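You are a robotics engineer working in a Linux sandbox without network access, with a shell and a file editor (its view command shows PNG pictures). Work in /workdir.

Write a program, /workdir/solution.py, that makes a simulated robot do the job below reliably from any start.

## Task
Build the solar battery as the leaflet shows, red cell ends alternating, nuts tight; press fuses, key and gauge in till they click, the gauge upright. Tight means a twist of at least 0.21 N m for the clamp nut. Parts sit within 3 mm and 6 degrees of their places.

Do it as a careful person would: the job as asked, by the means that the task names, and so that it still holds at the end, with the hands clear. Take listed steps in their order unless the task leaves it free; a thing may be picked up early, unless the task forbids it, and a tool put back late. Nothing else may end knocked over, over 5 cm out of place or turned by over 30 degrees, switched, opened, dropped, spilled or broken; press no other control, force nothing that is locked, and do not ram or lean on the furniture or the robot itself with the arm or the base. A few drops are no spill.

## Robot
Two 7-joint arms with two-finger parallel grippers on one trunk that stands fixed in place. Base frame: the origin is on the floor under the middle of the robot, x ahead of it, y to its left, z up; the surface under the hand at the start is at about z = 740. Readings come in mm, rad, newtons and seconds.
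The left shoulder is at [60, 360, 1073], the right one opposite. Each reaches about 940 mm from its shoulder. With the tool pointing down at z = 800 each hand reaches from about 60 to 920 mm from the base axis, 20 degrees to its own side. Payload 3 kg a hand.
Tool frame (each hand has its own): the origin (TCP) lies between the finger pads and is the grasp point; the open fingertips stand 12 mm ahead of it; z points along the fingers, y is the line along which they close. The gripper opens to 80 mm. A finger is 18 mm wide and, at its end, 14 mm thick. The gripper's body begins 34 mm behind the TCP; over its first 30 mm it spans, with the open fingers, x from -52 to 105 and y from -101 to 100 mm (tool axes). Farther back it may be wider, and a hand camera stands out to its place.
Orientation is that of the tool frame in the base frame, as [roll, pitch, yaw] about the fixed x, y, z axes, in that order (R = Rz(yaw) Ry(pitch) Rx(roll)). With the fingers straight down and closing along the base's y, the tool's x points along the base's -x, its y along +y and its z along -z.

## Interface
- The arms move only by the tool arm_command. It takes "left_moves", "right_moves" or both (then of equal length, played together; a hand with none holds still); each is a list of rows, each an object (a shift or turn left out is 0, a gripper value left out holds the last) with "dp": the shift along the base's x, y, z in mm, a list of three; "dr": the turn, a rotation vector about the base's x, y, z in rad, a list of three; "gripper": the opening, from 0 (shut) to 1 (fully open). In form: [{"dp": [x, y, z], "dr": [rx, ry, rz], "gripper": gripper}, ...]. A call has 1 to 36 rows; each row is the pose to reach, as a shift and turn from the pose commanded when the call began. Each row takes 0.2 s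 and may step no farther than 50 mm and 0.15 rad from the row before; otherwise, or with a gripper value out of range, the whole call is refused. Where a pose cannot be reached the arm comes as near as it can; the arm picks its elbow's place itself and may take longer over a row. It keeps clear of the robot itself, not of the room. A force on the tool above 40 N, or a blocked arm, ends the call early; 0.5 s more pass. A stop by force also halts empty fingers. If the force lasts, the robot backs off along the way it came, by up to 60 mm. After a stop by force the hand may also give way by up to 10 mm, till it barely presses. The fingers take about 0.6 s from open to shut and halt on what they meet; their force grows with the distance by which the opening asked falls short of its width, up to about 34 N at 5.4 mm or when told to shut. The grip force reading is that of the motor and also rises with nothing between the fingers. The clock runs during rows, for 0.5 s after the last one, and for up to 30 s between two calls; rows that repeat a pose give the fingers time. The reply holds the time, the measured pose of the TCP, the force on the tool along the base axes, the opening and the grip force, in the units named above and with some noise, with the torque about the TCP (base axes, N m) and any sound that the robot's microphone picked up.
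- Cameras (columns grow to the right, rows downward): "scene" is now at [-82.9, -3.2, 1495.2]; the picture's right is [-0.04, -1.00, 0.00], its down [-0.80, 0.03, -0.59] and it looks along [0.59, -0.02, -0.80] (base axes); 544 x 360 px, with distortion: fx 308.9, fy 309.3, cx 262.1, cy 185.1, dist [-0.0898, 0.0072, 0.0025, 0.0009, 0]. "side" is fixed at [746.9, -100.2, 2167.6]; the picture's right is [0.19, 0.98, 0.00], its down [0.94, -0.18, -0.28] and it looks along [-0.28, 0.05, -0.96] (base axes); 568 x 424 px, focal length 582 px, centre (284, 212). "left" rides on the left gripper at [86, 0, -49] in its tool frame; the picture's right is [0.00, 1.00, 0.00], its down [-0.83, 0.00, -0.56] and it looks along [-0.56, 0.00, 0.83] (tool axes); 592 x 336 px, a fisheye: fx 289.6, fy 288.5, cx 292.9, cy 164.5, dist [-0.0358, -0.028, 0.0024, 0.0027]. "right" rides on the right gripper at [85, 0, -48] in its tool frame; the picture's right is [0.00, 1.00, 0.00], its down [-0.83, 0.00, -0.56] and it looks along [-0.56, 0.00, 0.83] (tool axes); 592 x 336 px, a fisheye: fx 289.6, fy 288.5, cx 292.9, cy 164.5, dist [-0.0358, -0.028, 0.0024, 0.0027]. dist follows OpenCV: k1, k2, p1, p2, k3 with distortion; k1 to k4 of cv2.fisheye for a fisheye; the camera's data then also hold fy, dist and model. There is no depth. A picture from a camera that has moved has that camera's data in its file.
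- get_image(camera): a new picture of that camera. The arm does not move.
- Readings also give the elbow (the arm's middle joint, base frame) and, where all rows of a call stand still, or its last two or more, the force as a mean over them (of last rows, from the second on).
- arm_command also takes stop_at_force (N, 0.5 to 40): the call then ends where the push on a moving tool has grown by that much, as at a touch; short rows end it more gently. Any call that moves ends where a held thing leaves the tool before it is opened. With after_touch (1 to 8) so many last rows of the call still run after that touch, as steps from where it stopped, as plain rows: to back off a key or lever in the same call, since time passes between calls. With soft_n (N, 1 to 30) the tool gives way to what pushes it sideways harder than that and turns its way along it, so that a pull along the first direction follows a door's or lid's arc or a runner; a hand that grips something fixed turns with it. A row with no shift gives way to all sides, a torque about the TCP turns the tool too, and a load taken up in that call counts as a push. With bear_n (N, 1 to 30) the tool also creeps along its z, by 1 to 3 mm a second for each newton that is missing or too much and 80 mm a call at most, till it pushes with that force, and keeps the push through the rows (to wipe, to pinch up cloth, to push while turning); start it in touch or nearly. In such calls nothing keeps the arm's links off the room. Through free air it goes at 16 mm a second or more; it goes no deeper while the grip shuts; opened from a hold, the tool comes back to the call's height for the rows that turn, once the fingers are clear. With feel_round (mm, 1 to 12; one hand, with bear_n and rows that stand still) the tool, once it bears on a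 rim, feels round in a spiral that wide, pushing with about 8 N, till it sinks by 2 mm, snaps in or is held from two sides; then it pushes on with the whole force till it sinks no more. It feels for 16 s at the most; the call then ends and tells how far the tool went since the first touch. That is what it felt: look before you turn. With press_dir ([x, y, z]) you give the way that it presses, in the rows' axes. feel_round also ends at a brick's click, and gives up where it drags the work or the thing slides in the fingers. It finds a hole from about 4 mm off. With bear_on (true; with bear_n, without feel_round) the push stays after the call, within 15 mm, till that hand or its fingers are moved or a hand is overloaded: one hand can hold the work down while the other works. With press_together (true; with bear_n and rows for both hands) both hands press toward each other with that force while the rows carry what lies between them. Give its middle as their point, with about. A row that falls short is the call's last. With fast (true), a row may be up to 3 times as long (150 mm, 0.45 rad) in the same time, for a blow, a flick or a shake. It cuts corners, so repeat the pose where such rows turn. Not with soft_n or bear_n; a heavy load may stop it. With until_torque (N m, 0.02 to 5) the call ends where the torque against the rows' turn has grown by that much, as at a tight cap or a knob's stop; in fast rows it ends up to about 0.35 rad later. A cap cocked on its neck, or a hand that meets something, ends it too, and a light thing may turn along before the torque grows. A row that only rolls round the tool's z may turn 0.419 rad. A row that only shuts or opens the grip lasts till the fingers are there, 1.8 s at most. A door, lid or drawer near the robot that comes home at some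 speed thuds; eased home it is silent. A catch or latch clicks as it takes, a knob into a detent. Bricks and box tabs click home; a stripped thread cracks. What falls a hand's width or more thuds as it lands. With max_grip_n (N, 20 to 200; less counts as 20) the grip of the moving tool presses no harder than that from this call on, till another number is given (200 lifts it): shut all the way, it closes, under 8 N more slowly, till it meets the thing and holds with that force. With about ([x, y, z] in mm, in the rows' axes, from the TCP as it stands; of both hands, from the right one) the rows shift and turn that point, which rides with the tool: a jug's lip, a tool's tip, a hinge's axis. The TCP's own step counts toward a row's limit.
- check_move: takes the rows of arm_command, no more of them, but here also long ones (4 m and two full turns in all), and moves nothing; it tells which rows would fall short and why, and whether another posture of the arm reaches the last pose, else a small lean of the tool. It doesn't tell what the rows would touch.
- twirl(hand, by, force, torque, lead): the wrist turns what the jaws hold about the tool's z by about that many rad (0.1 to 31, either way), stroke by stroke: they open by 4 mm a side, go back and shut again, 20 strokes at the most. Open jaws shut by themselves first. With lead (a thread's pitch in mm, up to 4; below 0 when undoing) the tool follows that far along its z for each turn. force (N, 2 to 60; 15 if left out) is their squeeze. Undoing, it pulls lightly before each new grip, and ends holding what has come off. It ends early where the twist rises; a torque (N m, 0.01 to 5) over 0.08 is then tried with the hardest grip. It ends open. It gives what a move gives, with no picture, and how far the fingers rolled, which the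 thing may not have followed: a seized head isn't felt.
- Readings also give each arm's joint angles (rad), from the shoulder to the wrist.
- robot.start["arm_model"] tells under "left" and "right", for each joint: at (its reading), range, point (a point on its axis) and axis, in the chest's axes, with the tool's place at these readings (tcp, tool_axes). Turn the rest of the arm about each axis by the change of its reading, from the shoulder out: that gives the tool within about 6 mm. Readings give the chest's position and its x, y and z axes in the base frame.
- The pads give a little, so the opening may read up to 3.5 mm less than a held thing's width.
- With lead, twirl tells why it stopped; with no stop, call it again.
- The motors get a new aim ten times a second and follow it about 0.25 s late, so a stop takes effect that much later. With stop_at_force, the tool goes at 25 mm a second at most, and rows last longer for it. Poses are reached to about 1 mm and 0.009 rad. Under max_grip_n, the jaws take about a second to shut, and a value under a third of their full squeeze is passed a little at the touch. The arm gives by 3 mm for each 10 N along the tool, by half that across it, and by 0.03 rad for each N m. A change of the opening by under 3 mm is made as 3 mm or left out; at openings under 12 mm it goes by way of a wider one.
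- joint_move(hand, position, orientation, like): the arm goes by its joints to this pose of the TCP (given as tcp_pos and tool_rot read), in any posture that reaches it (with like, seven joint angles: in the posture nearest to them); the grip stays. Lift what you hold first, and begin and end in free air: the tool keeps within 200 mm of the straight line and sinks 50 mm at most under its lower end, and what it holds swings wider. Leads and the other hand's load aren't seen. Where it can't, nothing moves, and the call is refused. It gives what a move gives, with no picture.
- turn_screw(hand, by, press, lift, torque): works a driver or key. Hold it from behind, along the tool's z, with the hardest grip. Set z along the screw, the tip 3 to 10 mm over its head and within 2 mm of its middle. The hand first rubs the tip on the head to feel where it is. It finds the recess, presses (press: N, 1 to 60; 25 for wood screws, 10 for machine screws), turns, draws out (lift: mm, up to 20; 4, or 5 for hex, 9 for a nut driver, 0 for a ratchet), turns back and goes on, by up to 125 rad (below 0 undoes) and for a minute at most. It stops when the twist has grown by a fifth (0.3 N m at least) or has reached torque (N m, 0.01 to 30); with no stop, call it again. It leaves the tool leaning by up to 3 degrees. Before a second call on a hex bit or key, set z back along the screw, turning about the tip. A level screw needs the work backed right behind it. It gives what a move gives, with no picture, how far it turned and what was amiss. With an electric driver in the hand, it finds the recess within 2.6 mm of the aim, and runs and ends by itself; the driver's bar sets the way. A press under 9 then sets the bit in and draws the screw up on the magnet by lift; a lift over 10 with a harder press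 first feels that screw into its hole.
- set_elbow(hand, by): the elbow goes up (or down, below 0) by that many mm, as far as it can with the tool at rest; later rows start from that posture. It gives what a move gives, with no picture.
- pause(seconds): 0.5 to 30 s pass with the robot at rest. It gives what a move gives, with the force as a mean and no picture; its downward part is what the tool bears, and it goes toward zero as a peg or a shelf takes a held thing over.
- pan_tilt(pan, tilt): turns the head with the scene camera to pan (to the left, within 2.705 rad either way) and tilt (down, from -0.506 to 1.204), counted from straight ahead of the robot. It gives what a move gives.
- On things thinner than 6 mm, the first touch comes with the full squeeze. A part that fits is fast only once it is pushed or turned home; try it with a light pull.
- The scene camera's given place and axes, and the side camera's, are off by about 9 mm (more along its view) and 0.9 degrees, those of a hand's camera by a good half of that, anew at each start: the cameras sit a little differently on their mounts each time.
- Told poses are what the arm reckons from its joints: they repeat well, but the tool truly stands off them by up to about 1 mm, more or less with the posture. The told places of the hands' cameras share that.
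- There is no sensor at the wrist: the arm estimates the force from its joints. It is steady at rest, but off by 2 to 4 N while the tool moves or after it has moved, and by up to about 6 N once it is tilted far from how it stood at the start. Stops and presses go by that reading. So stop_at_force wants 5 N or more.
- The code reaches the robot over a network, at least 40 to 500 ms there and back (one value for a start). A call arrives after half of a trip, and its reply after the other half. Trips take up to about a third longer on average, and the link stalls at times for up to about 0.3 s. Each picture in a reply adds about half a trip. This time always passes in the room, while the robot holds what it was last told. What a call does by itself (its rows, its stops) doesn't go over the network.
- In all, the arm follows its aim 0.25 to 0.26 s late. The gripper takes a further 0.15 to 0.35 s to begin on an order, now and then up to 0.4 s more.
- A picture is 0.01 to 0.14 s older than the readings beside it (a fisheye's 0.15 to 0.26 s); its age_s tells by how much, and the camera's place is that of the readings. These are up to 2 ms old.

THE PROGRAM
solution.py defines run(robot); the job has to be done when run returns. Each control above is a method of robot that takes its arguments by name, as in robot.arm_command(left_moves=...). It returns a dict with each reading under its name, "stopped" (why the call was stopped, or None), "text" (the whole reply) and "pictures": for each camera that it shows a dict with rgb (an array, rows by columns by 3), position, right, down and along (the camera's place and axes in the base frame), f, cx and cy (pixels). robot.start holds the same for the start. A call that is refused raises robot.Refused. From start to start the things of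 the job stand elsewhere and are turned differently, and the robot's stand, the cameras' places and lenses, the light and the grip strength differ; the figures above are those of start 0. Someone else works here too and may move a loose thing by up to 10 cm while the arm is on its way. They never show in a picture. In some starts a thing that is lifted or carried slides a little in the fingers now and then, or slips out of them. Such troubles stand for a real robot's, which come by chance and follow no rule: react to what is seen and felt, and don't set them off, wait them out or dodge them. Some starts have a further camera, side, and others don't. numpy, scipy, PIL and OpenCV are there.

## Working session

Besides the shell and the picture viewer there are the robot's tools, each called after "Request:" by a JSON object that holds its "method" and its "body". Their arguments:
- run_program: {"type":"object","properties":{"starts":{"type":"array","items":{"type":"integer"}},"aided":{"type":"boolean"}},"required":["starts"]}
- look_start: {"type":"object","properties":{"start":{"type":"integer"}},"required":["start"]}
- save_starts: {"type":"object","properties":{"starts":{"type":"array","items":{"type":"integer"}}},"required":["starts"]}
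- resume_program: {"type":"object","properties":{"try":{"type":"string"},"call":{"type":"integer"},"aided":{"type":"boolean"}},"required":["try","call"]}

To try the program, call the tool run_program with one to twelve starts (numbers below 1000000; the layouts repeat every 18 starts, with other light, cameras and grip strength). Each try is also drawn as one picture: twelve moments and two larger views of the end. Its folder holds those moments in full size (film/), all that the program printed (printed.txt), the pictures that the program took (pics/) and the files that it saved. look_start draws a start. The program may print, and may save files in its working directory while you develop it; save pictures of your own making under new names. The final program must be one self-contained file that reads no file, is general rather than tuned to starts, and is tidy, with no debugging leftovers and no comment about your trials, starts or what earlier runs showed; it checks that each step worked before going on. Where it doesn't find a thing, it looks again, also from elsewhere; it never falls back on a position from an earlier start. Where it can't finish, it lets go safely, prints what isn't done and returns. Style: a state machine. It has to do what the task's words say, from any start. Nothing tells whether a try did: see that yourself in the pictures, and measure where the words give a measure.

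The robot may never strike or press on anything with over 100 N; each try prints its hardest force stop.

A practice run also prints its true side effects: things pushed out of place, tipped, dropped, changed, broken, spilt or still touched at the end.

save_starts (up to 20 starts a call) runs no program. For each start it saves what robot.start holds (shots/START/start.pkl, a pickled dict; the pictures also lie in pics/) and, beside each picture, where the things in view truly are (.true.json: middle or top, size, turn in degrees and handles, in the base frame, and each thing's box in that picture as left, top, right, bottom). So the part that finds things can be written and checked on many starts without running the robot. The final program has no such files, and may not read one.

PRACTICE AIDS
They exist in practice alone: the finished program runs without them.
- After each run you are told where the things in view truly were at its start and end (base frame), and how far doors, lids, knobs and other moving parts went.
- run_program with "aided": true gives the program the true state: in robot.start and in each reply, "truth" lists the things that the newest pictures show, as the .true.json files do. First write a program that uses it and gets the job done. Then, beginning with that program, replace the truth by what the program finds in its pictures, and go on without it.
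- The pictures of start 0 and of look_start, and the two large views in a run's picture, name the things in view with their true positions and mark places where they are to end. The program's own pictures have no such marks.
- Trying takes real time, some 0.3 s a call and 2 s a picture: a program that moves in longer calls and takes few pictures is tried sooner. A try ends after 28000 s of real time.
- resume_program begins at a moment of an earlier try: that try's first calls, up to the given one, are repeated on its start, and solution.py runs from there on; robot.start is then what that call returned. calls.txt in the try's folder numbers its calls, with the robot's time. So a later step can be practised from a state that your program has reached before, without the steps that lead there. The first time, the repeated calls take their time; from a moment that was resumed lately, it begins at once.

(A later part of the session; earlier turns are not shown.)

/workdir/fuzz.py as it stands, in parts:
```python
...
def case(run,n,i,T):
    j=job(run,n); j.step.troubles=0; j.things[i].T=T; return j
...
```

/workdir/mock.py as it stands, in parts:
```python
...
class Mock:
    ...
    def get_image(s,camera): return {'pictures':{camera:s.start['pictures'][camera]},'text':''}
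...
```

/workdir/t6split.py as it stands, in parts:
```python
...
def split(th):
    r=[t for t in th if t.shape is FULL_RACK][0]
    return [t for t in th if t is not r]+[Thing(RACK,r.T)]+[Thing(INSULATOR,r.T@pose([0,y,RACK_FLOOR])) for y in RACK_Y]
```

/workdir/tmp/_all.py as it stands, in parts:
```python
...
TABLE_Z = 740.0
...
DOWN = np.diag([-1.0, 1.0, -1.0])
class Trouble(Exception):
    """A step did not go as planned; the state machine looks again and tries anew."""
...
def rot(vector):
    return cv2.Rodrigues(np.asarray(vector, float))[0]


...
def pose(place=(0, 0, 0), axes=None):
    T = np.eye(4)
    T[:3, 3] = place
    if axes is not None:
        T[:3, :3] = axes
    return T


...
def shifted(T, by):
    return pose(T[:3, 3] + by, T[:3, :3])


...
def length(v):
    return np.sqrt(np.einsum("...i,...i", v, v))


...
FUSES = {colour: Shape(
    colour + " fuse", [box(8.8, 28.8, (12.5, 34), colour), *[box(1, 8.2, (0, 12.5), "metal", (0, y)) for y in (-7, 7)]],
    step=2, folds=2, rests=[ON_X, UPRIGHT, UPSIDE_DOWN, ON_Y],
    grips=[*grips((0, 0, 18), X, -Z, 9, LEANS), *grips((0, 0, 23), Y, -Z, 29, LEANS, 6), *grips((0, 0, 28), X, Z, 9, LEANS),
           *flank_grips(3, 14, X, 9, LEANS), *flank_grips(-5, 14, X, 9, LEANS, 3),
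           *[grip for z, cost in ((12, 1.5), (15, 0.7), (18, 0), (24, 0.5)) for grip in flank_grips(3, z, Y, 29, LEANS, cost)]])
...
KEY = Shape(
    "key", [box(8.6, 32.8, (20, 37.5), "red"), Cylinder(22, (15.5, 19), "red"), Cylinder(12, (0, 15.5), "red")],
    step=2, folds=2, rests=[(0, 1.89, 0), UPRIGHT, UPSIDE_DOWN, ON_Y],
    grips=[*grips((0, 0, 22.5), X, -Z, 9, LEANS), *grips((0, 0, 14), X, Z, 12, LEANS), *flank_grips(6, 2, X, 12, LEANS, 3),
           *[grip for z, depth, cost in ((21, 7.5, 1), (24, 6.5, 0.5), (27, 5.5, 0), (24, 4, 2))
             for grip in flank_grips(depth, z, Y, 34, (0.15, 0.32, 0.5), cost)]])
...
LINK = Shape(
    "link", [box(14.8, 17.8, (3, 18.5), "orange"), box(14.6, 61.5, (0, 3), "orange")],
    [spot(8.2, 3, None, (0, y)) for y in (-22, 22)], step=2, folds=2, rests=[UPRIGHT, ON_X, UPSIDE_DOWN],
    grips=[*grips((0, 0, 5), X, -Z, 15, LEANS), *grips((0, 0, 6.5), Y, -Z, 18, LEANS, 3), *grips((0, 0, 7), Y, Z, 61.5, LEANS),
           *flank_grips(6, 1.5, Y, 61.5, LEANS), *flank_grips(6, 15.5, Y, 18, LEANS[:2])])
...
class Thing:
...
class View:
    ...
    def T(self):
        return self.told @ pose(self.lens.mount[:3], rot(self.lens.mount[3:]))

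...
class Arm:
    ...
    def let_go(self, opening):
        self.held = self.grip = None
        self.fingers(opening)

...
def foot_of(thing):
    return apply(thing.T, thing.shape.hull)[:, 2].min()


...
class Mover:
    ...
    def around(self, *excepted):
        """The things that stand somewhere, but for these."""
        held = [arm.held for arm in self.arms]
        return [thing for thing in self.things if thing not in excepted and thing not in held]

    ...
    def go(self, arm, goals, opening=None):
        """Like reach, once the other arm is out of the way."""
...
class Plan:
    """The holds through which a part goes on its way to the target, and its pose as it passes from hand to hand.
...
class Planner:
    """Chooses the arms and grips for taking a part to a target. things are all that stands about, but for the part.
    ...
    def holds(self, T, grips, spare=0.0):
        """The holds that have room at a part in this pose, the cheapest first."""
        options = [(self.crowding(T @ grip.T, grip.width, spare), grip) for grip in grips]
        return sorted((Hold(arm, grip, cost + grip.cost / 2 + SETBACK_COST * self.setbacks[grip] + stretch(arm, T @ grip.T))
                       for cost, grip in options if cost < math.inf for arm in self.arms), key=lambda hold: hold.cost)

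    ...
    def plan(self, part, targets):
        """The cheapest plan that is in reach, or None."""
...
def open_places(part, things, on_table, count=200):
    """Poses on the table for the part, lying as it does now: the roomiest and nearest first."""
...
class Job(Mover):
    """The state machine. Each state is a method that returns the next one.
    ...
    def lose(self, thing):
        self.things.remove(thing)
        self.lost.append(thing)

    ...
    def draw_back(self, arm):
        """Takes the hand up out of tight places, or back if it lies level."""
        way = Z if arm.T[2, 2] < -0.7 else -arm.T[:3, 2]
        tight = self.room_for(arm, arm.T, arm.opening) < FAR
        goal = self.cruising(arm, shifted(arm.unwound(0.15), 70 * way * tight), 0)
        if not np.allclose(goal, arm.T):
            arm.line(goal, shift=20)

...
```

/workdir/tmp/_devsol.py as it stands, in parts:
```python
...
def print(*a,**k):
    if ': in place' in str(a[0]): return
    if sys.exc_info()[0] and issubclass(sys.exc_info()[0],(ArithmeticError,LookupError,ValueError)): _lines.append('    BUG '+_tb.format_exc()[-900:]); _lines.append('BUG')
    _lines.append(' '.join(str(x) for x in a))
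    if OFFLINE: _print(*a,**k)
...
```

```bash
cd /workdir && cat > solution.py <<'E'
import cv2, numpy as np
def run(robot):
    print(robot.start["text"][:1500])
    ims=[robot.get_image(camera="right")["pictures"]["right"]["rgb"], robot.get_image(camera="side")["pictures"]["side"]["rgb"]]
    for pan,tilt in ((0,0.93),(0,1.2),(0.6,1.2),(-0.6,1.2)):
        robot.pan_tilt(pan=pan,tilt=tilt); ims.append(robot.get_image(camera="scene")["pictures"]["scene"]["rgb"])
    ims=[cv2.resize(np.ascontiguousarray(i),(816,540),interpolation=cv2.INTER_CUBIC) for i in ims]
    cv2.imwrite("look.png",np.vstack([np.hstack(ims[i:i+2]) for i in (0,2,4)])[...,::-1])
E
```

```text
(no output)
```

Request:
{"method": "resume_program", "body": {"try": "041_start145", "call": 275}}

```text
start 145: the program ran to its end; ended at 557 s after 10 calls; force stops 0; side effects: none; picture: runs/042_start145/film.png
truly, at the start (base frame, mm): battery cell middle [580.0, 462.0, 798.0], turned -173.0 degrees; battery cell middle [707.0, 40.0, 798.0], turned 35.0 degrees; battery cell middle [603.0, 231.0, 798.0], turned 110.0 degrees; battery cell middle [692.0, 377.0, 798.0], turned 169.0 degrees; insulating plate middle [492.0, 329.0, 782.0], turned -99.0 degrees; copper link middle [463.0, -299.0, 749.0], turned -16.0 degrees; insulating plate middle [485.0, 285.0, 782.0], turned -99.0 degrees; copper link middle [487.0, -216.0, 749.0], turned 105.0 degrees; insulating plate middle [478.0, 240.0, 782.0], turned -99.0 degrees; copper link middle [801.0, -392.0, 749.0], turned -69.0 degrees; red terminal middle [441.0, -174.0, 761.0], turned 112.0 degrees; black terminal middle [710.0, -196.0, 761.0], turned -13.0 degrees; pressure plate middle [410.0, 54.0, 746.0],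 turned 88.0 degrees; clamp nut middle [651.0, -493.0, 748.0], turned -6.0 degrees; clamp nut middle [389.0, -209.0, 748.0], turned -116.0 degrees; red fuse middle [492.0, -478.0, 744.0], turned -127.0 degrees
truly, at the end (base frame, mm): battery cell middle [580.0, 462.0, 798.0], turned -173.0 degrees; battery cell middle [707.0, 40.0, 798.0], turned 35.0 degrees; battery cell middle [603.0, 231.0, 798.0], turned 110.0 degrees; battery cell middle [692.0, 377.0, 798.0], turned 169.0 degrees; insulating plate middle [492.0, 329.0, 782.0], turned -99.0 degrees; copper link middle [463.0, -299.0, 749.0], turned -16.0 degrees; insulating plate middle [485.0, 285.0, 782.0], turned -99.0 degrees; copper link middle [487.0, -216.0, 749.0], turned 105.0 degrees; insulating plate middle [478.0, 240.0, 782.0], turned -99.0 degrees; copper link middle [801.0, -392.0, 749.0], turned -69.0 degrees; red terminal middle [441.0, -174.0, 761.0], turned 112.0 degrees; black terminal middle [710.0, -196.0, 761.0], turned -13.0 degrees; pressure plate middle [410.0, 54.0, 746.0], turned 88.0 degrees; clamp nut middle [651.0, -493.0, 748.0], turned -6.0 degrees; clamp nut middle [389.0, -209.0, 748.0], turned -116.0 degrees; red fuse middle [540.0, 98.0, 777.0], turned -90.0 degrees
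time_s: 548.4
left_tcp_pos: [420.1, 489.8, 1079.6]
left_tool_rot: [3.138, 0.0, -3.14]
left_contact_force: [-1.4, 0.6, -1.4]
left_torque: [-0.49, -0.31, -0.04]
left_grip_width: 27.5
left_grip_force: 0.0
left_joint angles: [-0.36, -0.518, 0.012, 2.562, 0.003, 1.096, -0.347]
left_elbow: [-19.0, 329.1, 1388.0]
right_tcp_pos: [438.6, -36.5, 1075.6]
right_tool_rot: [2.32, 0.733, -2.59]
right_contact_force: [2.7, 1.7, 0.5]
right_torque: [0.03, 0.18, 0.27]
right_grip_width: 0.0
right_grip_force: 15.7
right_joint angles: [1.054, -0.311, -0.508, 2.543, 1.318, 0.726, -1.353]
right_elbow: [81.0, -404.1, 1396.0]
right joints allow a turn about the tool's z of: [3.316, -2.269]
chest position: [-0.0, -0.2, 1072.9]
chest axes: [[1.0, 0.0, 0.0001], [0.0, 1.0, 0.0001], [-0.0001, -0.0001, 1.0]]
head pan, tilt: [0.019, 0.852]
heard: thud
stopped in row 33 (right hand): the held thing left the tool; the commanded pose is now the measured one
```

View /workdir/runs/042_start145/look.png

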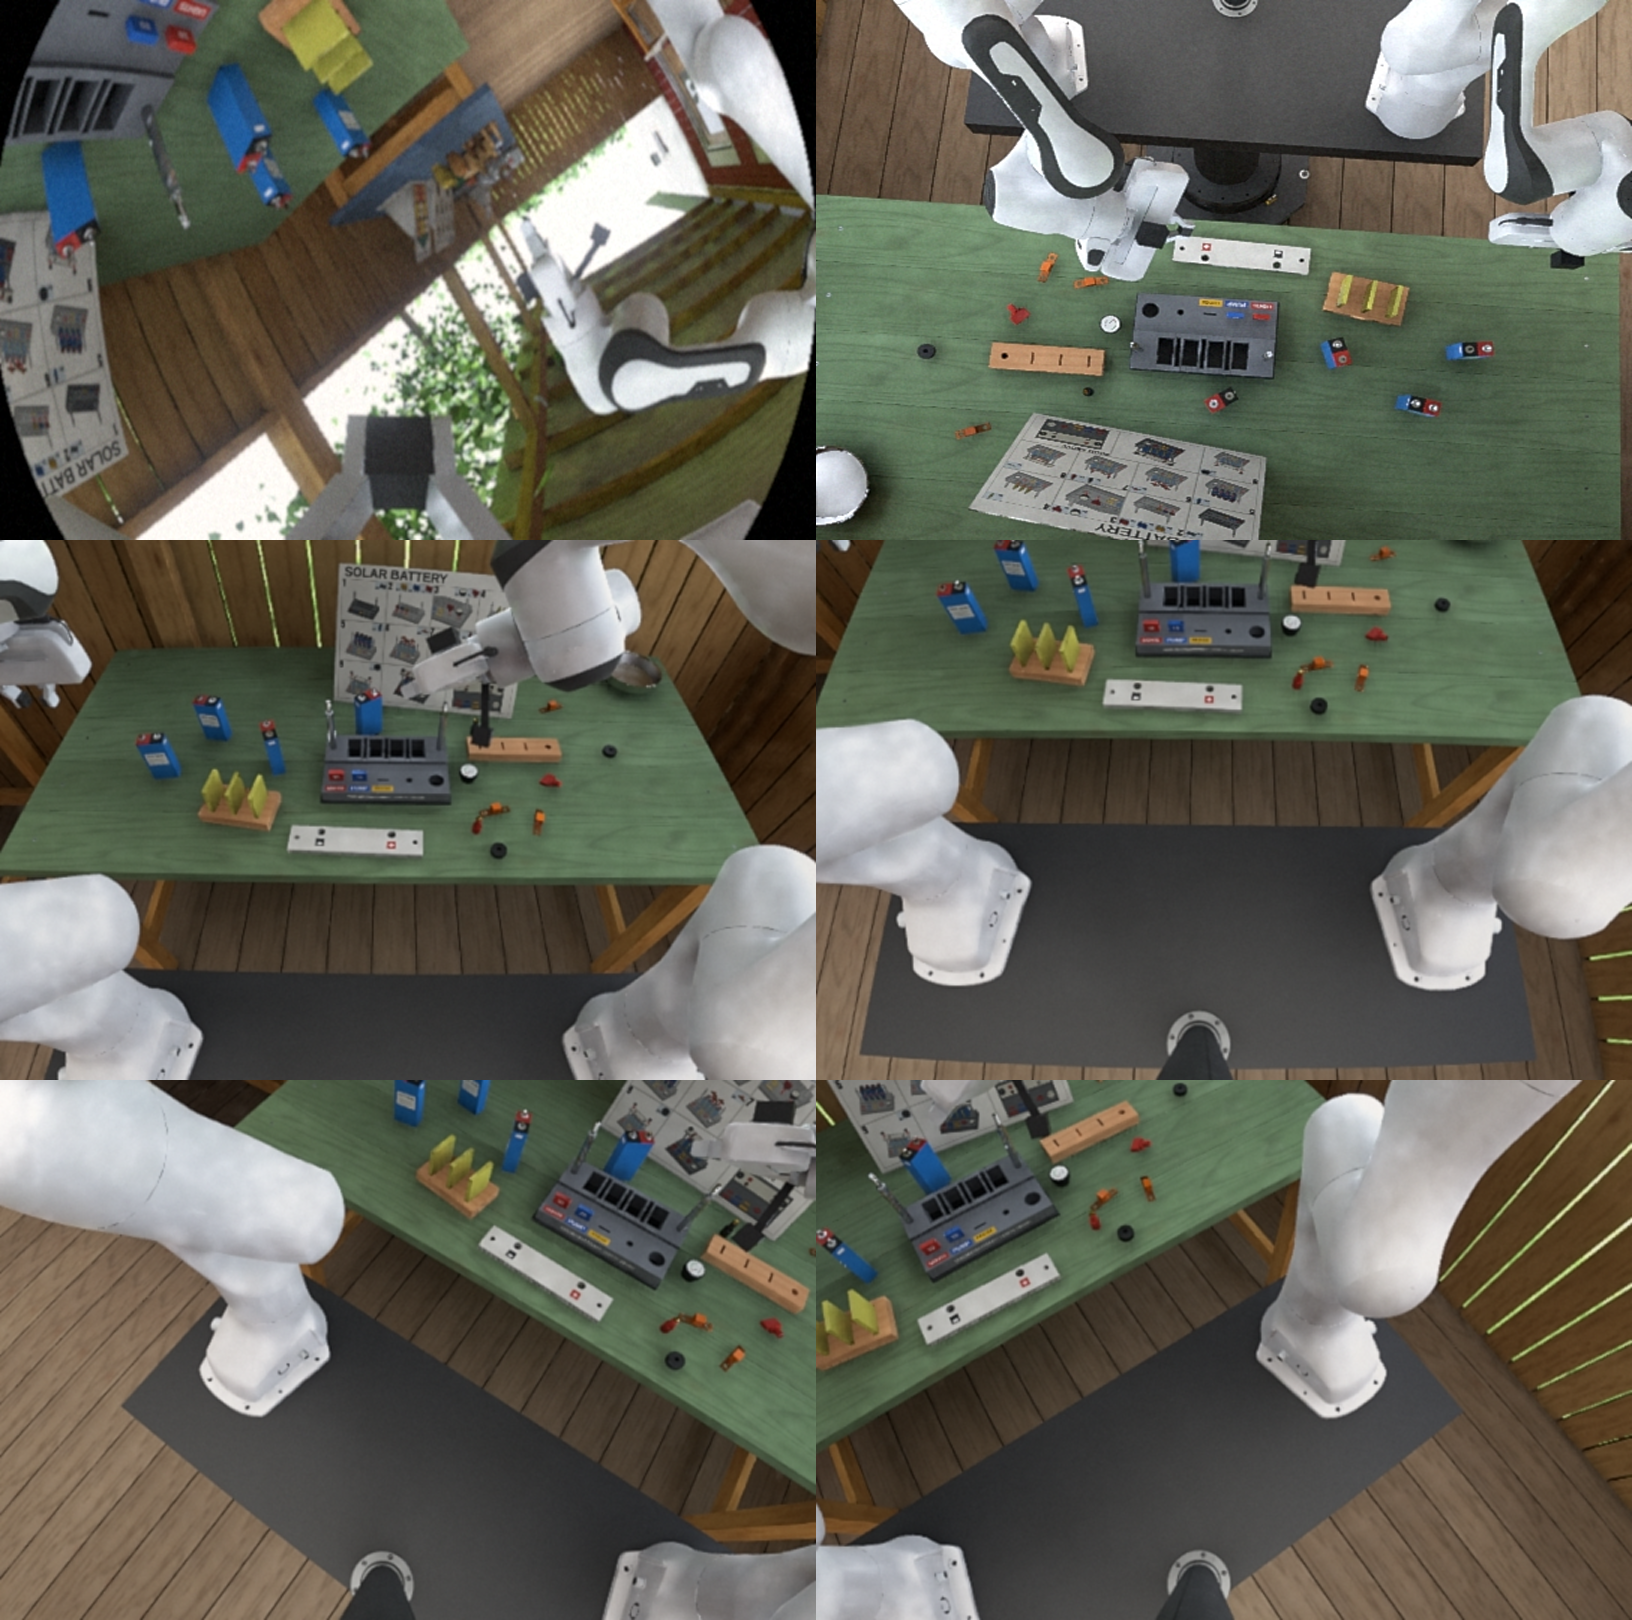

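```bash
cd /workdir && cp old/solution_run041.py solution.py; ls runs/042_start145 runs/042_start145/pics
```

```text
runs/042_start145:
calls.txt
film
film.png
look.png
pics
printed.txt
solution.py

runs/042_start145/pics:
316_right.json
316_right.png
317_side.json
317_side.png
319_scene.json
319_scene.png
321_scene.json
321_scene.png
323_scene.json
323_scene.png
325_scene.json
325_scene.png
```

```bash
cd /workdir; cat x_drop.py; cat devrun.py; cat build.py; sed -n 1,60p src/b_models.py | head -5; sed -n 195,330p src/b_models.py
```

```text
# practice only: lets go of a few parts on their way, to exercise the recovery
import random as _rnd
_carry=Job.carry; _D={}
DROP_KINDS=[[5,6,7],[8,9,10,11],[12,13,14],[15,16],[17],[18,19]]
def _drop_carry(j):
    if not _D:
        r=_rnd.Random(int(j.robot.start['pictures']['scene']['rgb'].sum()) if 'pictures' in j.robot.start else 1)
        for kind in r.sample(DROP_KINDS,3): _D[r.choice(kind)]=r.uniform(0.0,0.8)
        note('DROPS',{k:round(v,2) for k,v in _D.items()})
    k=j.steps.index(j.step); arm=j.plan.holds[-1].arm
    if _D.get(k) is None or j.plan.part.shape is not j.step.shape: return _carry(j)
    f=_D[k]; _D[k]=None; travel=arm.travel
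    def dropping(poses,opening=None):
        del arm.travel
        n=int(f*len(poses))
        if n: travel(poses[:n])
        note('DROP at',arm.T[:3,3].round(0)); arm.fingers(arm.grip.width+12); arm.fingers(0)
        travel(poses[n:])
    arm.travel=dropping
    return _carry(j)
_drop_carry.__name__='carry'; Job.carry=_drop_carry

# ================= development only =================
import sys, pickle as _pk, time as _tm, traceback as _tb, base64 as _b64, zlib as _zl
np.set_printoptions(precision=2,suppress=True,linewidth=170)
SNAP=None; STOP_AFTER=99; OFFLINE=False
_ALL=[FULL_RACK,CASE,BLOCK,RACK,LEAFLET,KEY,GAUGE,INSULATOR,CELL,LINK,PRESSURE_PLATE,NUT,*FUSES.values(),*TERMINALS.values()]
_print=print; _lines=[]
def print(*a,**k):
    if ': in place' in str(a[0]): return
    if sys.exc_info()[0] and issubclass(sys.exc_info()[0],(ArithmeticError,LookupError,ValueError)): _lines.append('    BUG '+_tb.format_exc()[-900:]); _lines.append('BUG')
    _lines.append(' '.join(str(x) for x in a))
    if OFFLINE: _print(*a,**k)
def note(*a): print('   ',*[round(x,2) if isinstance(x,float) else x for x in a])
class Recorder:
    def __init__(s,robot,start=None,n=0):
        s._r=robot; s.start=dict(start or {},**robot.start); s.Refused=robot.Refused; s.n=s.n0=n; s.log=[('start',{},s.strip(s.start))]; s.snaps={}; s.events=[]
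    def strip(s,r): return {k:({c:{a:b for a,b in p.items() if a!='rgb'} for c,p in v.items()} if k=='pictures' else v) for k,v in r.items()}
    def __getattr__(s,name):
        if name.startswith('_'): raise AttributeError(name)
        f=getattr(s._r,name)
        def call(**kw):
            s.n+=1
            r=f(**kw); s.log.append((name,kw,s.strip(r)))
            t=' | '.join(l for l in r.get('text','').split('\n') if l and not l.startswith(('time_s','left_','right_','chest','head pan','left joints','right joints','taken')))
            for a,b in (('the force on the tool changed by as much as was asked',''),('; the commanded pose now lies on the row\'s line, as far along as the tool got',''),('; the commanded pose is now the measured one',''),('tool went since the first touch','went')): t=t.replace(a,b)
            t=__import__("re").sub(r"stops so far: \d+, the hardest at \d+ N( \| )?","",t)
            if t and not t.endswith('hand): '): print(f'      [{s.n}] {name}:',t[:300])
            return r
        return call
    def dump(s):
        if not OFFLINE: _pk.dump(dict(log=s.log,snaps=s.snaps,n0=s.n0,events=s.events),open('rec.pkl','wb'))
def snapshot(j):
    ix=lambda t:None if t is None or t not in j.things else j.things.index(t)
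    return dict(n=j.robot.n,start={k:v for k,v in j.robot.start.items() if k!='pictures'},things=[(t.shape.name,t.T.copy(),t.fitted) for t in j.things],
      steps=[(ix(s.part),s.troubles) for s in j.steps],lost=[(t.shape.name,t.T.copy()) for t in j.lost],on_table=np.packbits(j.on_table),
      arms=[dict(mount=a.lens.mount,greens=list(a.lens.greens),ready=a.ready,T=a.T,joints=a.joints,opening=a.opening) for a in j.arms])
def restore(j,d):
    by={s.name:s for s in _ALL}
    j.things=[Thing(by[n],T,f) for n,T,f in d['things']]; j.case=j.things[0]; j.on_table=np.unpackbits(d['on_table'])[:len(CHART_X)*len(CHART_Y)]>0
    j.lost=[Thing(by[n],T) for n,T in d.get('lost',())]
    for s,(i,t) in zip(j.steps,d['steps']): s.part=None if i is None else j.things[i]; s.troubles=t
    for a,e in zip(j.arms,d['arms']):
        a.lens.mount=e['mount']; a.lens.greens=list(e['greens'])
        for k in ('ready','T','joints','opening'):
            if k in e: setattr(a,k,e[k])
def _wrap(name):
    f=getattr(Job,name)
    def g(j):
        if name=='choose':
            j.robot.snaps[j.robot.n]=snapshot(j)
            if sum(s.part is not None for s in j.steps)>=STOP_AFTER: print('STOP at call',j.robot.n); return None
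        n=j.robot.n; r=f(j)
        if name=='choose' and j.plan and r==j.approach:
            p=j.plan; gd=lambda g:f"w{g.width:.0f} p{g.T[:3,3].round(0)} z{g.T[:3,2].round(2)}"+' rough'*g.rough
            print(f'@{n} {p.part.shape.name} at {p.part.middle.round(0)} {p.holds[0].arm.name} '+' > '.join(gd(h.grip) for h in p.holds)+f' to {p.target[:3,3].round(0)} yaw {yaw_and_tilt(p.target@p.holds[-1].grip.T)[0]:.1f} cpu {_tm.process_time():.0f}')
        return r
    g.__name__=name; setattr(Job,name,g)
_wrap('choose')
_look=Mover.look
def _dev_look(j,arm):
    v=_look(j,arm); v.n=j.robot.n
    j.robot.events.append((v.n,arm.name,[(t.shape.name,t.T.copy()) for t in j.things],[(a.T,a.opening) for a in j.arms],arm.lens.mount.copy(),list(arm.lens.greens)))
    return v
Mover.look=_dev_look
_sight=Job.sighted
def _dev_sight(j,part,leeway,*a):
    T=part.T; ok=_sight(j,part,leeway,*a)
    e=pose_error(part.shape,part.T,T)
    note('sight',j.views[-1].n,e[:3].round(1),np.degrees(e[3:]).round(1),judged(part.shape,part.T,j.views[-2:],j.around(part)).quality,'' if ok else 'NOT')
    return ok
Job.sighted=_dev_sight
_disc=Job.discover
def _dev_disc(j,views):
    old=list(j.things); _disc(j,views)
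    for t in j.things:
        if t not in old: note('FOUND',t.shape.name,t.middle.round(0),'up',t.T[2,:3].round(2),t.quality)
    if j.missing(): note('MISSING',[s.name for s in j.missing()])
Job.discover=_dev_disc
def run(robot):
    d=SNAP and _pk.loads(_zl.decompress(_b64.b64decode(SNAP)))
    robot=Recorder(robot,d and d['start'],d['n'] if d else 0)
    try:
        job=Job(robot)
        if d: restore(job,d)
        job.run(job.choose if d else job.find_case)
    except Exception: print(_tb.format_exc()[-1500:])
    finally:
        robot.dump(); print('calls',robot.n,'cpu',round(_tm.process_time()),'done',sum(s.part is not None for s in job.steps),'troubles',[(s.shape.name,s.troubles) for s in job.steps if s.troubles])
        if not OFFLINE: open('log.txt','w').write('\n'.join(_lines)+'\n'); _print('\n'.join([l for l in _lines if l[0] not in ' @'][-8:]))
"""build.py [dev] [snap=RUN:CALL] [stop=N] [extra.py]"""
import glob,sys,pickle,base64,zlib
src=''.join(open(f).read() for f in sorted(glob.glob('/workdir/src/*.py')))
if 'dev' not in sys.argv: src=__import__('re').sub(r'(?m)^ *note\(.*\)\n','',src)
for a in sys.argv[1:]:
    if a=='dev': src+=open('/workdir/devrun.py').read()
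    elif a.startswith('snap='):
        run,n=a[5:].split(':'); d=pickle.load(open(glob.glob(f'/workdir/runs/{run}*/rec.pkl')[0],'rb'))['snaps'][int(n)]
        src+='\nSNAP=%r\n'%base64.b64encode(zlib.compress(pickle.dumps(d))).decode()
    elif a.startswith('stop='): src+='\nSTOP_AFTER=%s\n'%a[5:]
    else: src+=open(a).read()
open('/workdir/solution.py','w').write(src)
compile(src,'solution.py','exec')


# ---------------------------------------------------------------- shapes

class Box:
            enter, leave = solid.span(points, way)
            hidden |= (leave > np.maximum(enter, 0)) & (enter < 1)
        return hidden

    def contours(self, eye):
        """The points on edges and outlines that the eye sees, and their tangents, in the shape's frame."""
        look = unit(eye - self.edge)
        a, b = np.sum(look * self.face_a, 1), np.sum(look * self.face_b, 1)
        facing = np.maximum(a, b) > 0.12
        points, tangents = [self.edge[facing]], [self.tangent[facing]]
        lifted = [(self.edge + 0.3 * (self.face_a + self.face_b))[facing]]
        for solid in self.solids:
            if isinstance(solid, Cylinder):
                for line, along, out in solid.outline(eye, self.step):
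                    points.append(line)
                    tangents.append(along)
                    lifted.append(line + 0.3 * out)
        seen = ~self.hides(np.vstack(lifted), eye)
        return np.vstack(points)[seen], np.vstack(tangents)[seen]


# ---------------------------------------------------------------- the things of the job

COLOURS = ["table", "red", "orange", "yellow", "lime", "blue", "wood", "black", "grey", "white", "brass", "metal"]

DECK, FLOOR, SHOULDER, ROD_TOP = 32.0, 8.0, 135.0, 162.0
SOCKET_X = -80.0
FUSE_Y = {"red": 98.0, "blue": 52.0, "yellow": 6.0}
KEY_Y, GAUGE_Y = -46.0, -100.0
POCKET_Y, SLOT_Y, ROD_Y = (66.0, 22.0, -22.0, -66.0), (44.0, 0.0, -44.0), (110.0, -110.0)
POST_X, WASHER_TOP, PITCH = 15.0, 107.0, 1.25
RACK_FLOOR, RACK_Y = 5.0, (45.0, 0.0, -45.0)

CASE = Shape("case", [
    Box((-113, -37), (-125, 125), (5, DECK), "grey"), Box((-37, 37), (-125, 125), (5, 40), "grey"),
    Box((-116, 40), (-128, 128), (0, 5)),
    *[Cylinder(14, (40, SHOULDER), at=(0, y)) for y in ROD_Y],
    *[Cylinder(8, (SHOULDER, ROD_TOP), at=(0, y)) for y in ROD_Y]], [
    *[patch(53.6, 28.6, 40, "black", (0, y)) for y in POCKET_Y],
    *[patch(59.4, 9.4, 40, "black", (0, y)) for y in SLOT_Y],
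    *[patch(4, 23, DECK, "black", (SOCKET_X, y)) for y in FUSE_Y.values()],
    *[patch(13, 40, DECK, colour, (SOCKET_X - 23, y)) for colour, y in FUSE_Y.items()],
    spot(12.8, DECK, "black", (SOCKET_X, KEY_Y)), spot(30.8, DECK, "black", (SOCKET_X, GAUGE_Y))], step=5)
BLOCK = Shape("wooden block", [box(50, 200, (0, 22), "wood")], step=5, folds=2)
RACK = Shape("rack", [box(80, 140, (0, 20), "wood")], step=5, folds=2)
FULL_RACK = Shape(
    "full rack", [*RACK.solids, *[box(58, 8, (20, RACK_FLOOR + 75), "lime", (0, y)) for y in RACK_Y]], step=5, folds=2)
LEAFLET = Shape("leaflet", [box(300, 420, (0, 4), "metal")], step=10, rests=[(0, -PI / 3, 0)])

LEANS = (0.15, 0.3, 0.45)
UPRIGHT, UPSIDE_DOWN, ON_X, ON_Y = np.array([(0, 0, 0), (PI, 0, 0), (0, PI / 2, 0), (PI / 2, 0, 0)])
FUSES = {colour: Shape(
    colour + " fuse", [box(8.8, 28.8, (12.5, 34), colour), *[box(1, 8.2, (0, 12.5), "metal", (0, y)) for y in (-7, 7)]],
    step=2, folds=2, rests=[ON_X, UPRIGHT, UPSIDE_DOWN, ON_Y],
    grips=[*grips((0, 0, 18), X, -Z, 9, LEANS), *grips((0, 0, 23), Y, -Z, 29, LEANS, 6), *grips((0, 0, 28), X, Z, 9, LEANS),
           *flank_grips(3, 14, X, 9, LEANS), *flank_grips(-5, 14, X, 9, LEANS, 3),
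           *[grip for z, cost in ((12, 1.5), (15, 0.7), (18, 0), (24, 0.5)) for grip in flank_grips(3, z, Y, 29, LEANS, cost)]])
    for colour in FUSE_Y}
KEY = Shape(
    "key", [box(8.6, 32.8, (20, 37.5), "red"), Cylinder(22, (15.5, 19), "red"), Cylinder(12, (0, 15.5), "red")],
    step=2, folds=2, rests=[(0, 1.89, 0), UPRIGHT, UPSIDE_DOWN, ON_Y],
    grips=[*grips((0, 0, 22.5), X, -Z, 9, LEANS), *grips((0, 0, 14), X, Z, 12, LEANS), *flank_grips(6, 2, X, 12, LEANS, 3),
           *[grip for z, depth, cost in ((21, 7.5, 1), (24, 6.5, 0.5), (27, 5.5, 0), (24, 4, 2))
             for grip in flank_grips(depth, z, Y, 34, (0.15, 0.32, 0.5), cost)]])
GAUGE = Shape(
    "gauge", [Cylinder(37.8, (14.3, 25), "black"), Cylinder(27.6, (0, 14.3), "black"), Cylinder(32.2, (25, 26.5), "white")],
    folds=0, rests=[UPRIGHT, UPSIDE_DOWN, ON_X],
    grips=[*grips((0, 0, 16.5), Y, -Z, 38, LEANS[:2], turns=16), *grips((0, 0, 11), Y, Z, 28, LEANS[:2], turns=4),
           *flank_grips(9, 1, Y, 28, LEANS[:2]), *flank_grips(9, 24, Y, 38, LEANS)])
INSULATOR = Shape(
    "insulating plate", [box(58, 8, (0, 75), "lime")], step=4, folds=2, rests=[UPRIGHT, ON_Y, ON_X],
    grips=[*grips((0, 0, 56), X, -Z, 58, LEANS),
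           *[grip for x in (0, -18, 18) for grip in grips((x, 0, 56), Y, -Z, 8, LEANS, 20 + abs(x) / 2)],
           *flank_grips(2.5, 37, X, 58, LEANS), *flank_grips(-6, 37, Y, 8, LEANS)])
CELL_TOP = [box(26, 27, (102, 105), "red", (-13, 0)), box(26, 27, (102, 105), "black", (13, 0)),
            *[Cylinder(14, (105, WASHER_TOP), "metal", (x, 0)) for x in (-POST_X, POST_X)],
            *[Cylinder(6, (WASHER_TOP, 117), "metal", (x, 0)) for x in (-POST_X, POST_X)]]
CELL_HEAD = Shape("cell's head", [box(52, 27, (0, 102)), *CELL_TOP], step=1.5)
CELL = Shape(
    "cell", [box(52, 27, (0, 102), "blue"), *CELL_TOP], step=3.5, rests=[UPRIGHT, ON_Y, -ON_Y, ON_X, -ON_X],
    grips=[*grips((0, 0, 84), X, -Z, 52, LEANS),
           *[grip for x in (0, -12, 12) for grip in grips((x, 0, 86), Y, -Z, 27, LEANS, 1 + abs(x) / 3)],
           *flank_grips(9, 52, X, 52, LEANS), *flank_grips(3, 52, Y, 27, LEANS)])
LINK = Shape(
    "link", [box(14.8, 17.8, (3, 18.5), "orange"), box(14.6, 61.5, (0, 3), "orange")],
    [spot(8.2, 3, None, (0, y)) for y in (-22, 22)], step=2, folds=2, rests=[UPRIGHT, ON_X, UPSIDE_DOWN],
    grips=[*grips((0, 0, 5), X, -Z, 15, LEANS), *grips((0, 0, 6.5), Y, -Z, 18, LEANS, 3), *grips((0, 0, 7), Y, Z, 61.5, LEANS),
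           *flank_grips(6, 1.5, Y, 61.5, LEANS), *flank_grips(6, 15.5, Y, 18, LEANS[:2])])
TERMINALS = {colour: Shape(
    colour + " terminal", [Cylinder(17.4, (0, 20), colour), Cylinder(12, (20, 36.5), colour), Cylinder(8, (36.5, 42), "brass")],
    step=2, folds=0, rests=[UPRIGHT, ON_X],
    grips=[*grips((0, 0, 23), Y, -Z, 12, LEANS[:2], turns=12), *flank_grips(7.5, 8, Y, 18, LEANS)])
    for colour in ("red", "black")}
PRESSURE_PLATE = Shape(
    "pressure plate", [box(54, 248, (0, 12), "white")],
    [*[spot(9.6, 12, None, (0, y)) for y in ROD_Y], *[spot(15, 12, None, (-POST_X, y)) for y in (66, -66)],
     patch(16, 16, 12, "red", (8, 66)), patch(16, 16, 12, "black", (8, -66))], step=4,
    grips=[grip for y in (0, -12, 12) for grip in grips((0, y, 2.5), X, -Z, 54, LEANS[:2], abs(y) / 3)])
NUT = Shape(
    "nut", [Cylinder(29.8, (5.5, 17), "black"), Cylinder(17.5, (0, 5.5))], [spot(8.3, 17, "black")],
    step=2, folds=0, rests=[UPRIGHT, UPSIDE_DOWN, ON_X],
    grips=[*grips((0, 0, 5), Y, -Z, 30, turns=12), *grips((0, 0, 15), Y, Z, 30, LEANS[:2], turns=4),
           *flank_grips(6, 10.5, Y, 30, LEANS), *flank_grips(6, 7, Y, 30, LEANS, 1)])


@dataclass(eq=False)
class Thing:
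    shape: Shape
    T: np.ndarray
    fitted: bool = False
    quality: float = 0.0

    @property
    def middle(self):
        return apply(self.T, self.shape.middle)

    @property
    def fixed(self):
        return self.fitted or self.shape in (CASE, LEAFLET)

    @property
    def upright(self):
        return self.T[2, 2] > 0.9

    @property
    def upside_down(self):
        return self.T[2, 2] < -0.8

    def hides(self, points, eye):
        way = eye - points
        t = np.clip(np.sum((self.middle - points) * way, 1) / np.sum(way * way, 1), 0, 1)
        near = length(points + t[:, None] * way - self.middle) < self.shape.radius
        if near.any():
            back = inv(self.T)
            near[near] = self.shape.hides(apply(back, points[near]), apply(back, eye))
        return near
```

```bash
cd /workdir && export OMP_NUM_THREADS=1 OPENBLAS_NUM_THREADS=1; cat > x_bounce.py <<'E'

# practice only: lets parts go from several heights and notes how far they travel
_B=dict(k=0,rng=None,last=None); _choose0=Job.choose
_KINDS=[FUSES['red'],KEY,FUSES['blue'],LINK]; _H=[70,130,190,260,335]
def _b_choose(j):
    if _B['rng'] is None: _B['rng']=np.random.default_rng(int(j.case.T[0,3]*10)); _B['steps']=j.steps
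    if j.lost:
        if j.step.troubles<2: return j.search
        j.lost=[]
    if _B['last']:
        shape,h,at,old=_B['last']; new=[t for t in j.things if t.shape is shape and t not in old]
        d=(new[0].middle-at)[:2] if new else None
        _lines.append(f'BOUNCE {shape.name.split()[-1]} {h} '+(f'{length(d):.0f} {d.round()}' if new else 'lost')); _B['last']=None
    if _B['k']>=20: return j.finish
    shape=_KINDS[_B['k']%4]; parts=[t for t in j.things if t.shape is shape]
    j.step=next(s for s in j.steps if s.shape is shape); j.step.troubles=0; _B['h']=_H[_B['k']%5]; _B['k']+=1
    for part in parts:
        part.T=shifted(part.T,Z*max(0.0,TABLE_Z-foot_of(part)))
        lifts=[h for l in Planner(j.arms,j.around(part),Counter()).lifts(part,6) for h in l if h.arm.name=='right']
        if lifts: j.plan=Plan(part,lifts[:1],part.T); return j.approach
    return j.choose
def _b_carry(j):
    arm=j.plan.holds[0].arm; part=arm.held; r=_B['rng']
    spots=[T[:3,3] for T in open_places(Thing(part.shape,pose([640,-450,740],part.T[:3,:3])),j.around(),j.on_table) if 540<T[0,3]<720 and -560<T[1,3]<-300]
    goals=[pose([*s[:2],TABLE_Z+_B['h']],rot(np.r_[r.uniform(-0.4,0.4,2),0])@rot(Z*r.uniform(-1,1))@DOWN) for s in spots[:1]*6+[[620,-520]]*4]
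    if not j.go(arm,goals): raise Trouble('no way')
    at=part.middle; arm.let_go(60); j.lose(part); _B['last']=(part.shape,_B['h'],at,list(j.things)); j.plan=None; j.draw_back(arm)
    return j.choose
_b_choose.__name__='choose'; _b_carry.__name__='carry'; Job.choose=_b_choose; Job.carry=_b_carry
_run0=run
def run(robot):
    global _print
    keep=_print; _print=lambda *a,**k:None
    _run0(robot); keep('; '.join(l[7:] for l in _lines if l.startswith('BOUNCE')))
E
python3 build.py dev x_bounce.py; cat smoke.py | head -30
```

```text
"""runs the built solution on the kinematic mock, with the survey's result taken from tmp/things{k}.pkl"""
import sys,pickle,os,numpy as np
from mock import Mock
G={'__name__':'solution'}; import types; mod=types.ModuleType('solution'); sys.modules['solution']=mod; G=mod.__dict__
exec(compile(open('/workdir/solution.py').read(),'solution.py','exec'),G); G['OFFLINE']=True; globals().update({k:v for k,v in G.items() if not k.startswith('__')})
G['fit']=lambda shape,T,*a,**k:T
G['dial_upward']=lambda T,*a:T
G['note']=lambda *a:None
G['judged']=lambda s,T,*a:Thing(s,T,quality=0.9)
def _discover(j,views): j.things+=j.lost; j.lost=[]
Job.discover=_discover
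G['edge_match']=lambda *a:(0.8,500)
G['juts_out']=lambda *a:0; G['is_gone']=lambda *a:False; G['oriented']=lambda t,*a:t.T
G['in_fingers']=lambda part,*a:part.T
G['colour_match']=lambda *a,**k:(np.array([100.0]),100.0)
for k in map(int,sys.argv[1:]):
    m=Mock(k,G); by={s.name:s for s in _ALL}
    def survey(j):
        th=[Thing(by[n],T) for n,T,q in pickle.load(open(f'tmp/things{k}.pkl','rb'))]; r=[t for t in th if t.shape is FULL_RACK][0]; r.shape=RACK
        j.things=th+[Thing(INSULATOR,r.T@pose([0,y,RACK_FLOOR])) for y in RACK_Y]; j.case=th[0]; m.job=j
        g=lattice(CHART_X,CHART_Y); j.on_table=(g[:,0]>240)&(g[:,0]<950)&(g[:,1]>-600)&(g[:,1]<700)
        return j.choose
    Job.survey=survey
    if G['SNAP']:
        d=pickle.loads(G['_zl'].decompress(G['_b64'].b64decode(G['SNAP'])))
        for n,e in zip(('right','left'),d['arms']):
            a=m.arms[n]; a.T,a.joints=e['T'],e['joints']; m.state.update({n+'_tcp_pos':a.T[:3,3].tolist(),n+'_tool_rot':Rotation.from_matrix(a.T[:3,:3]).as_euler('xyz').tolist(),n+'_joint angles':a.joints.tolist(),n+'_grip_width':e['opening']})
        def rs(j,d,f=restore): f(j,d); m.job=j
        G['restore']=rs
    run(m); print('start',k,'calls',m.calls,'rows',m.rows)
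```

Request:
{"method": "run_program", "body": {"starts": [76,79,80,63], "aided": true}}

```text
start 76: the program ran to its end; ended at 618 s after 333 calls; force stops 0; side effects: none; picture: runs/043_start76/film.png
truly, at the start (base frame, mm): battery cell middle [756.0, 428.0, 798.0], turned 35.0 degrees; battery cell middle [664.0, 361.0, 798.0], turned -102.0 degrees; battery cell middle [655.0, 420.0, 798.0], turned -60.0 degrees; battery cell middle [715.0, 654.0, 798.0], turned -124.0 degrees; insulating plate middle [517.0, 508.0, 782.0], turned -105.0 degrees; copper link middle [510.0, -32.0, 749.0], turned -12.0 degrees; insulating plate middle [505.0, 464.0, 782.0], turned -105.0 degrees; copper link middle [496.0, -98.0, 749.0], turned 135.0 degrees; insulating plate middle [493.0, 421.0, 782.0], turned -105.0 degrees; copper link middle [505.0, -223.0, 749.0], turned 176.0 degrees; red terminal middle [489.0, -321.0, 761.0], turned 5.0 degrees; black terminal middle [365.0, 50.0, 761.0], turned -173.0 degrees; pressure plate middle [449.0, 139.0, 746.0], turned -94.0 degrees; clamp nut middle [608.0, -299.0, 748.0], turned 180.0 degrees; clamp nut middle [432.0, -105.0, 748.0], turned 103.0 degrees; red fuse middle [560.0, -142.0, 744.0], turned 44.0 degrees
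truly, at the end (base frame, mm): battery cell middle [756.0, 428.0, 798.0], turned 35.0 degrees; battery cell middle [664.0, 361.0, 798.0], turned -102.0 degrees; battery cell middle [655.0, 420.0, 798.0], turned -60.0 degrees; battery cell middle [715.0, 654.0, 798.0], turned -124.0 degrees; insulating plate middle [517.0, 508.0, 782.0], turned -105.0 degrees; copper link middle [643.0, -442.0, 747.0], turned 134.0 degrees; insulating plate middle [505.0, 464.0, 782.0], turned -105.0 degrees; copper link middle [666.0, -295.0, 747.0], turned -57.0 degrees; insulating plate middle [493.0, 421.0, 782.0], turned -105.0 degrees; copper link middle [719.0, -478.0, 749.0], turned -148.0 degrees; red terminal middle [489.0, -321.0, 761.0], turned 5.0 degrees; black terminal middle [365.0, 50.0, 761.0], turned -173.0 degrees; pressure plate middle [449.0, 139.0, 746.0], turned -94.0 degrees; clamp nut middle [608.0, -299.0, 748.0], turned 180.0 degrees; clamp nut middle [432.0, -105.0, 748.0], turned 103.0 degrees; red fuse middle [582.0, -370.0, 744.0], turned 111.0 degrees
fuse 70 18 [18. -1.]; fuse 190 48 [-42. -23.]; link 260 102 [-53.  88.]; fuse 130 54 [-20.  50.]; link 190 4 [ 4. -1.]; fuse 260 6 [ 3. -4.]; fuse 70 1 [-0.  0.]; link 130 54 [-54.   4.]; fuse 190 15 [-5. 14.]; fuse 335 70 [68. 20.]; link 70 1 [-1. -0.]; fuse 130 5 [-5. -2.]; fuse 260 69 [ 62. -29.]; link 335 6 [ 6. -3.]

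start 79: the program ran to its end; ended at 608 s after 336 calls; force stops 0; side effects: sb link2 is still touched; picture: runs/043_start79/film.png
truly, at the start (base frame, mm): battery cell middle [623.0, 106.0, 798.0], turned 167.0 degrees; battery cell middle [298.0, 224.0, 798.0], turned -26.0 degrees; battery cell middle [461.0, 492.0, 798.0], turned -63.0 degrees; battery cell middle [509.0, 204.0, 798.0], turned -51.0 degrees; insulating plate middle [393.0, 286.0, 782.0], turned -85.0 degrees; copper link middle [672.0, -250.0, 749.0], turned 61.0 degrees; insulating plate middle [397.0, 241.0, 782.0], turned -85.0 degrees; copper link middle [447.0, -199.0, 749.0], turned -28.0 degrees; insulating plate middle [402.0, 196.0, 782.0], turned -85.0 degrees; copper link middle [488.0, -266.0, 749.0], turned 59.0 degrees; red terminal middle [626.0, -208.0, 761.0], turned -93.0 degrees; black terminal middle [357.0, -294.0, 761.0], turned 37.0 degrees; pressure plate middle [285.0, 35.0, 746.0], turned -90.0 degrees; clamp nut middle [402.0, -351.0, 748.0], turned -158.0 degrees; clamp nut middle [462.0, -408.0, 748.0], turned 114.0 degrees; red fuse middle [307.0, -143.0, 744.0], turned -88.0 degrees
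truly, at the end (base frame, mm): battery cell middle [623.0, 106.0, 798.0], turned 167.0 degrees; battery cell middle [298.0, 224.0, 798.0], turned -26.0 degrees; battery cell middle [461.0, 492.0, 798.0], turned -63.0 degrees; battery cell middle [509.0, 204.0, 798.0], turned -51.0 degrees; insulating plate middle [393.0, 286.0, 782.0], turned -85.0 degrees; copper link middle [641.0, -399.0, 749.0], turned -11.0 degrees; insulating plate middle [397.0, 241.0, 782.0], turned -85.0 degrees; copper link middle [571.0, -485.0, 747.0], turned 144.0 degrees; insulating plate middle [402.0, 196.0, 782.0], turned -85.0 degrees; copper link middle [423.0, -470.0, 1066.0], turned 90.0 degrees; red terminal middle [628.0, -210.0, 761.0], turned -94.0 degrees; black terminal middle [357.0, -294.0, 761.0], turned 37.0 degrees; pressure plate middle [285.0, 35.0, 746.0], turned -90.0 degrees; clamp nut middle [402.0, -351.0, 748.0], turned -158.0 degrees; clamp nut middle [462.0, -408.0, 748.0], turned 114.0 degrees; red fuse middle [307.0, -143.0, 744.0], turned -88.0 degrees
key 130 237 [ 201. -126.]; fuse 190 97 [-93. -29.]; link 260 150 [-12. 150.]; fuse 130 12 [-3. 11.]; link 190 27 [19. 20.]; fuse 70 2 [-0. -2.]; link 130 43 [-33. -27.]; fuse 335 18 [-14.  11.]; link 70 287 [ -32. -285.]

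start 80: the program ran to its end; ended at 748 s after 441 calls; force stops 0; side effects: sb link1 on the floor; picture: runs/043_start80/film.png
truly, at the start (base frame, mm): battery cell middle [679.0, 59.0, 798.0], turned -175.0 degrees; battery cell middle [552.0, 315.0, 798.0], turned 86.0 degrees; battery cell middle [326.0, 391.0, 798.0], turned 67.0 degrees; battery cell middle [638.0, 536.0, 798.0], turned -97.0 degrees; insulating plate middle [416.0, 481.0, 782.0], turned -80.0 degrees; copper link middle [431.0, -67.0, 749.0], turned -107.0 degrees; insulating plate middle [424.0, 437.0, 782.0], turned -80.0 degrees; copper link middle [759.0, -161.0, 749.0], turned 126.0 degrees; insulating plate middle [432.0, 393.0, 782.0], turned -80.0 degrees; copper link middle [388.0, -284.0, 749.0], turned -132.0 degrees; red terminal middle [386.0, -30.0, 761.0], turned 26.0 degrees; black terminal middle [402.0, -212.0, 761.0], turned -10.0 degrees; pressure plate middle [345.0, 186.0, 746.0], turned -93.0 degrees; clamp nut middle [336.0, -33.0, 748.0], turned -94.0 degrees; clamp nut middle [434.0, -359.0, 748.0], turned 120.0 degrees; red fuse middle [449.0, -289.0, 744.0], turned -96.0 degrees
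truly, at the end (base frame, mm): 
fuse 70 22 [12. 19.]; key 130 170 [ -38. -165.]; link 260 84 [-78. -31.]; fuse 335 169 [131. 108.]; key 70 57 [32. 48.]; fuse 130 2 [2. 1.]; link 190 373 [-357. -108.]; fuse 260 60 [57. 18.]; key 335 156 [-19. 155.]; link 130 50 [-17.  47.]; fuse 190 26 [  5. -25.]; key 260 110 [ 83. -72.]; fuse 335 31 [ 17. -26.]; link 70 24 [-22.   9.]; fuse 130 78 [-20. -75.]; fuse 260 60 [60. -0.]

start 63: the program ran to its end; ended at 843 s after 458 calls; force stops 0; side effects: sb link0 is still touched; picture: runs/043_start63/film.png
truly, at the start (base frame, mm): battery cell middle [608.0, -76.0, 798.0], turned 9.0 degrees; battery cell middle [336.0, 361.0, 798.0], turned -165.0 degrees; battery cell middle [599.0, 82.0, 798.0], turned -7.0 degrees; battery cell middle [525.0, 212.0, 798.0], turned 170.0 degrees; insulating plate middle [421.0, 342.0, 782.0], turned -84.0 degrees; copper link middle [441.0, -490.0, 749.0], turned -52.0 degrees; insulating plate middle [426.0, 297.0, 782.0], turned -84.0 degrees; copper link middle [426.0, -257.0, 749.0], turned 11.0 degrees; insulating plate middle [431.0, 252.0, 782.0], turned -84.0 degrees; copper link middle [716.0, -266.0, 749.0], turned -172.0 degrees; red terminal middle [356.0, -163.0, 761.0], turned 130.0 degrees; black terminal middle [537.0, -435.0, 761.0], turned -102.0 degrees; pressure plate middle [336.0, 40.0, 746.0], turned 98.0 degrees; clamp nut middle [302.0, -412.0, 748.0], turned -148.0 degrees; clamp nut middle [409.0, -313.0, 748.0], turned -134.0 degrees; red fuse middle [289.0, -194.0, 744.0], turned 144.0 degrees
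truly, at the end (base frame, mm): battery cell middle [608.0, -76.0, 798.0], turned 9.0 degrees; battery cell middle [336.0, 361.0, 798.0], turned -165.0 degrees; battery cell middle [599.0, 82.0, 798.0], turned -7.0 degrees; battery cell middle [525.0, 212.0, 798.0], turned 170.0 degrees; insulating plate middle [421.0, 342.0, 782.0], turned -84.0 degrees; copper link middle [429.0, -470.0, 1075.0], turned -90.0 degrees; insulating plate middle [426.0, 297.0, 782.0], turned -84.0 degrees; copper link middle [862.0, -470.0, 749.0], turned 92.0 degrees; insulating plate middle [431.0, 252.0, 782.0], turned -84.0 degrees; copper link middle [596.0, -254.0, 762.0], turned 158.0 degrees; red terminal middle [356.0, -163.0, 761.0], turned 130.0 degrees; black terminal middle [303.0, -609.0, 749.0], turned -138.0 degrees; pressure plate middle [336.0, 40.0, 746.0], turned 98.0 degrees; clamp nut middle [302.0, -412.0, 748.0], turned -148.0 degrees; clamp nut middle [409.0, -313.0, 748.0], turned -134.0 degrees; red fuse middle [630.0, -401.0, 744.0], turned -152.0 degrees
fuse 70 9 [-9. -2.]; key 130 65 [-64.  13.]; fuse 190 39 [-34.  19.]; link 260 35 [-27. -23.]; key 70 52 [ -3. -52.]; fuse 130 30 [28.  9.]; link 190 21 [-11.  17.]; fuse 260 123 [ -43. -116.]; key 335 185 [-148. -111.]; fuse 70 11 [-10.   1.]; link 130 123 [-104.   66.]; fuse 190 99 [-69. -71.]; key 260 139 [-123.  -66.]; link 70 360 [-137.  333.]; link 335 224 [ 151. -166.]
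```

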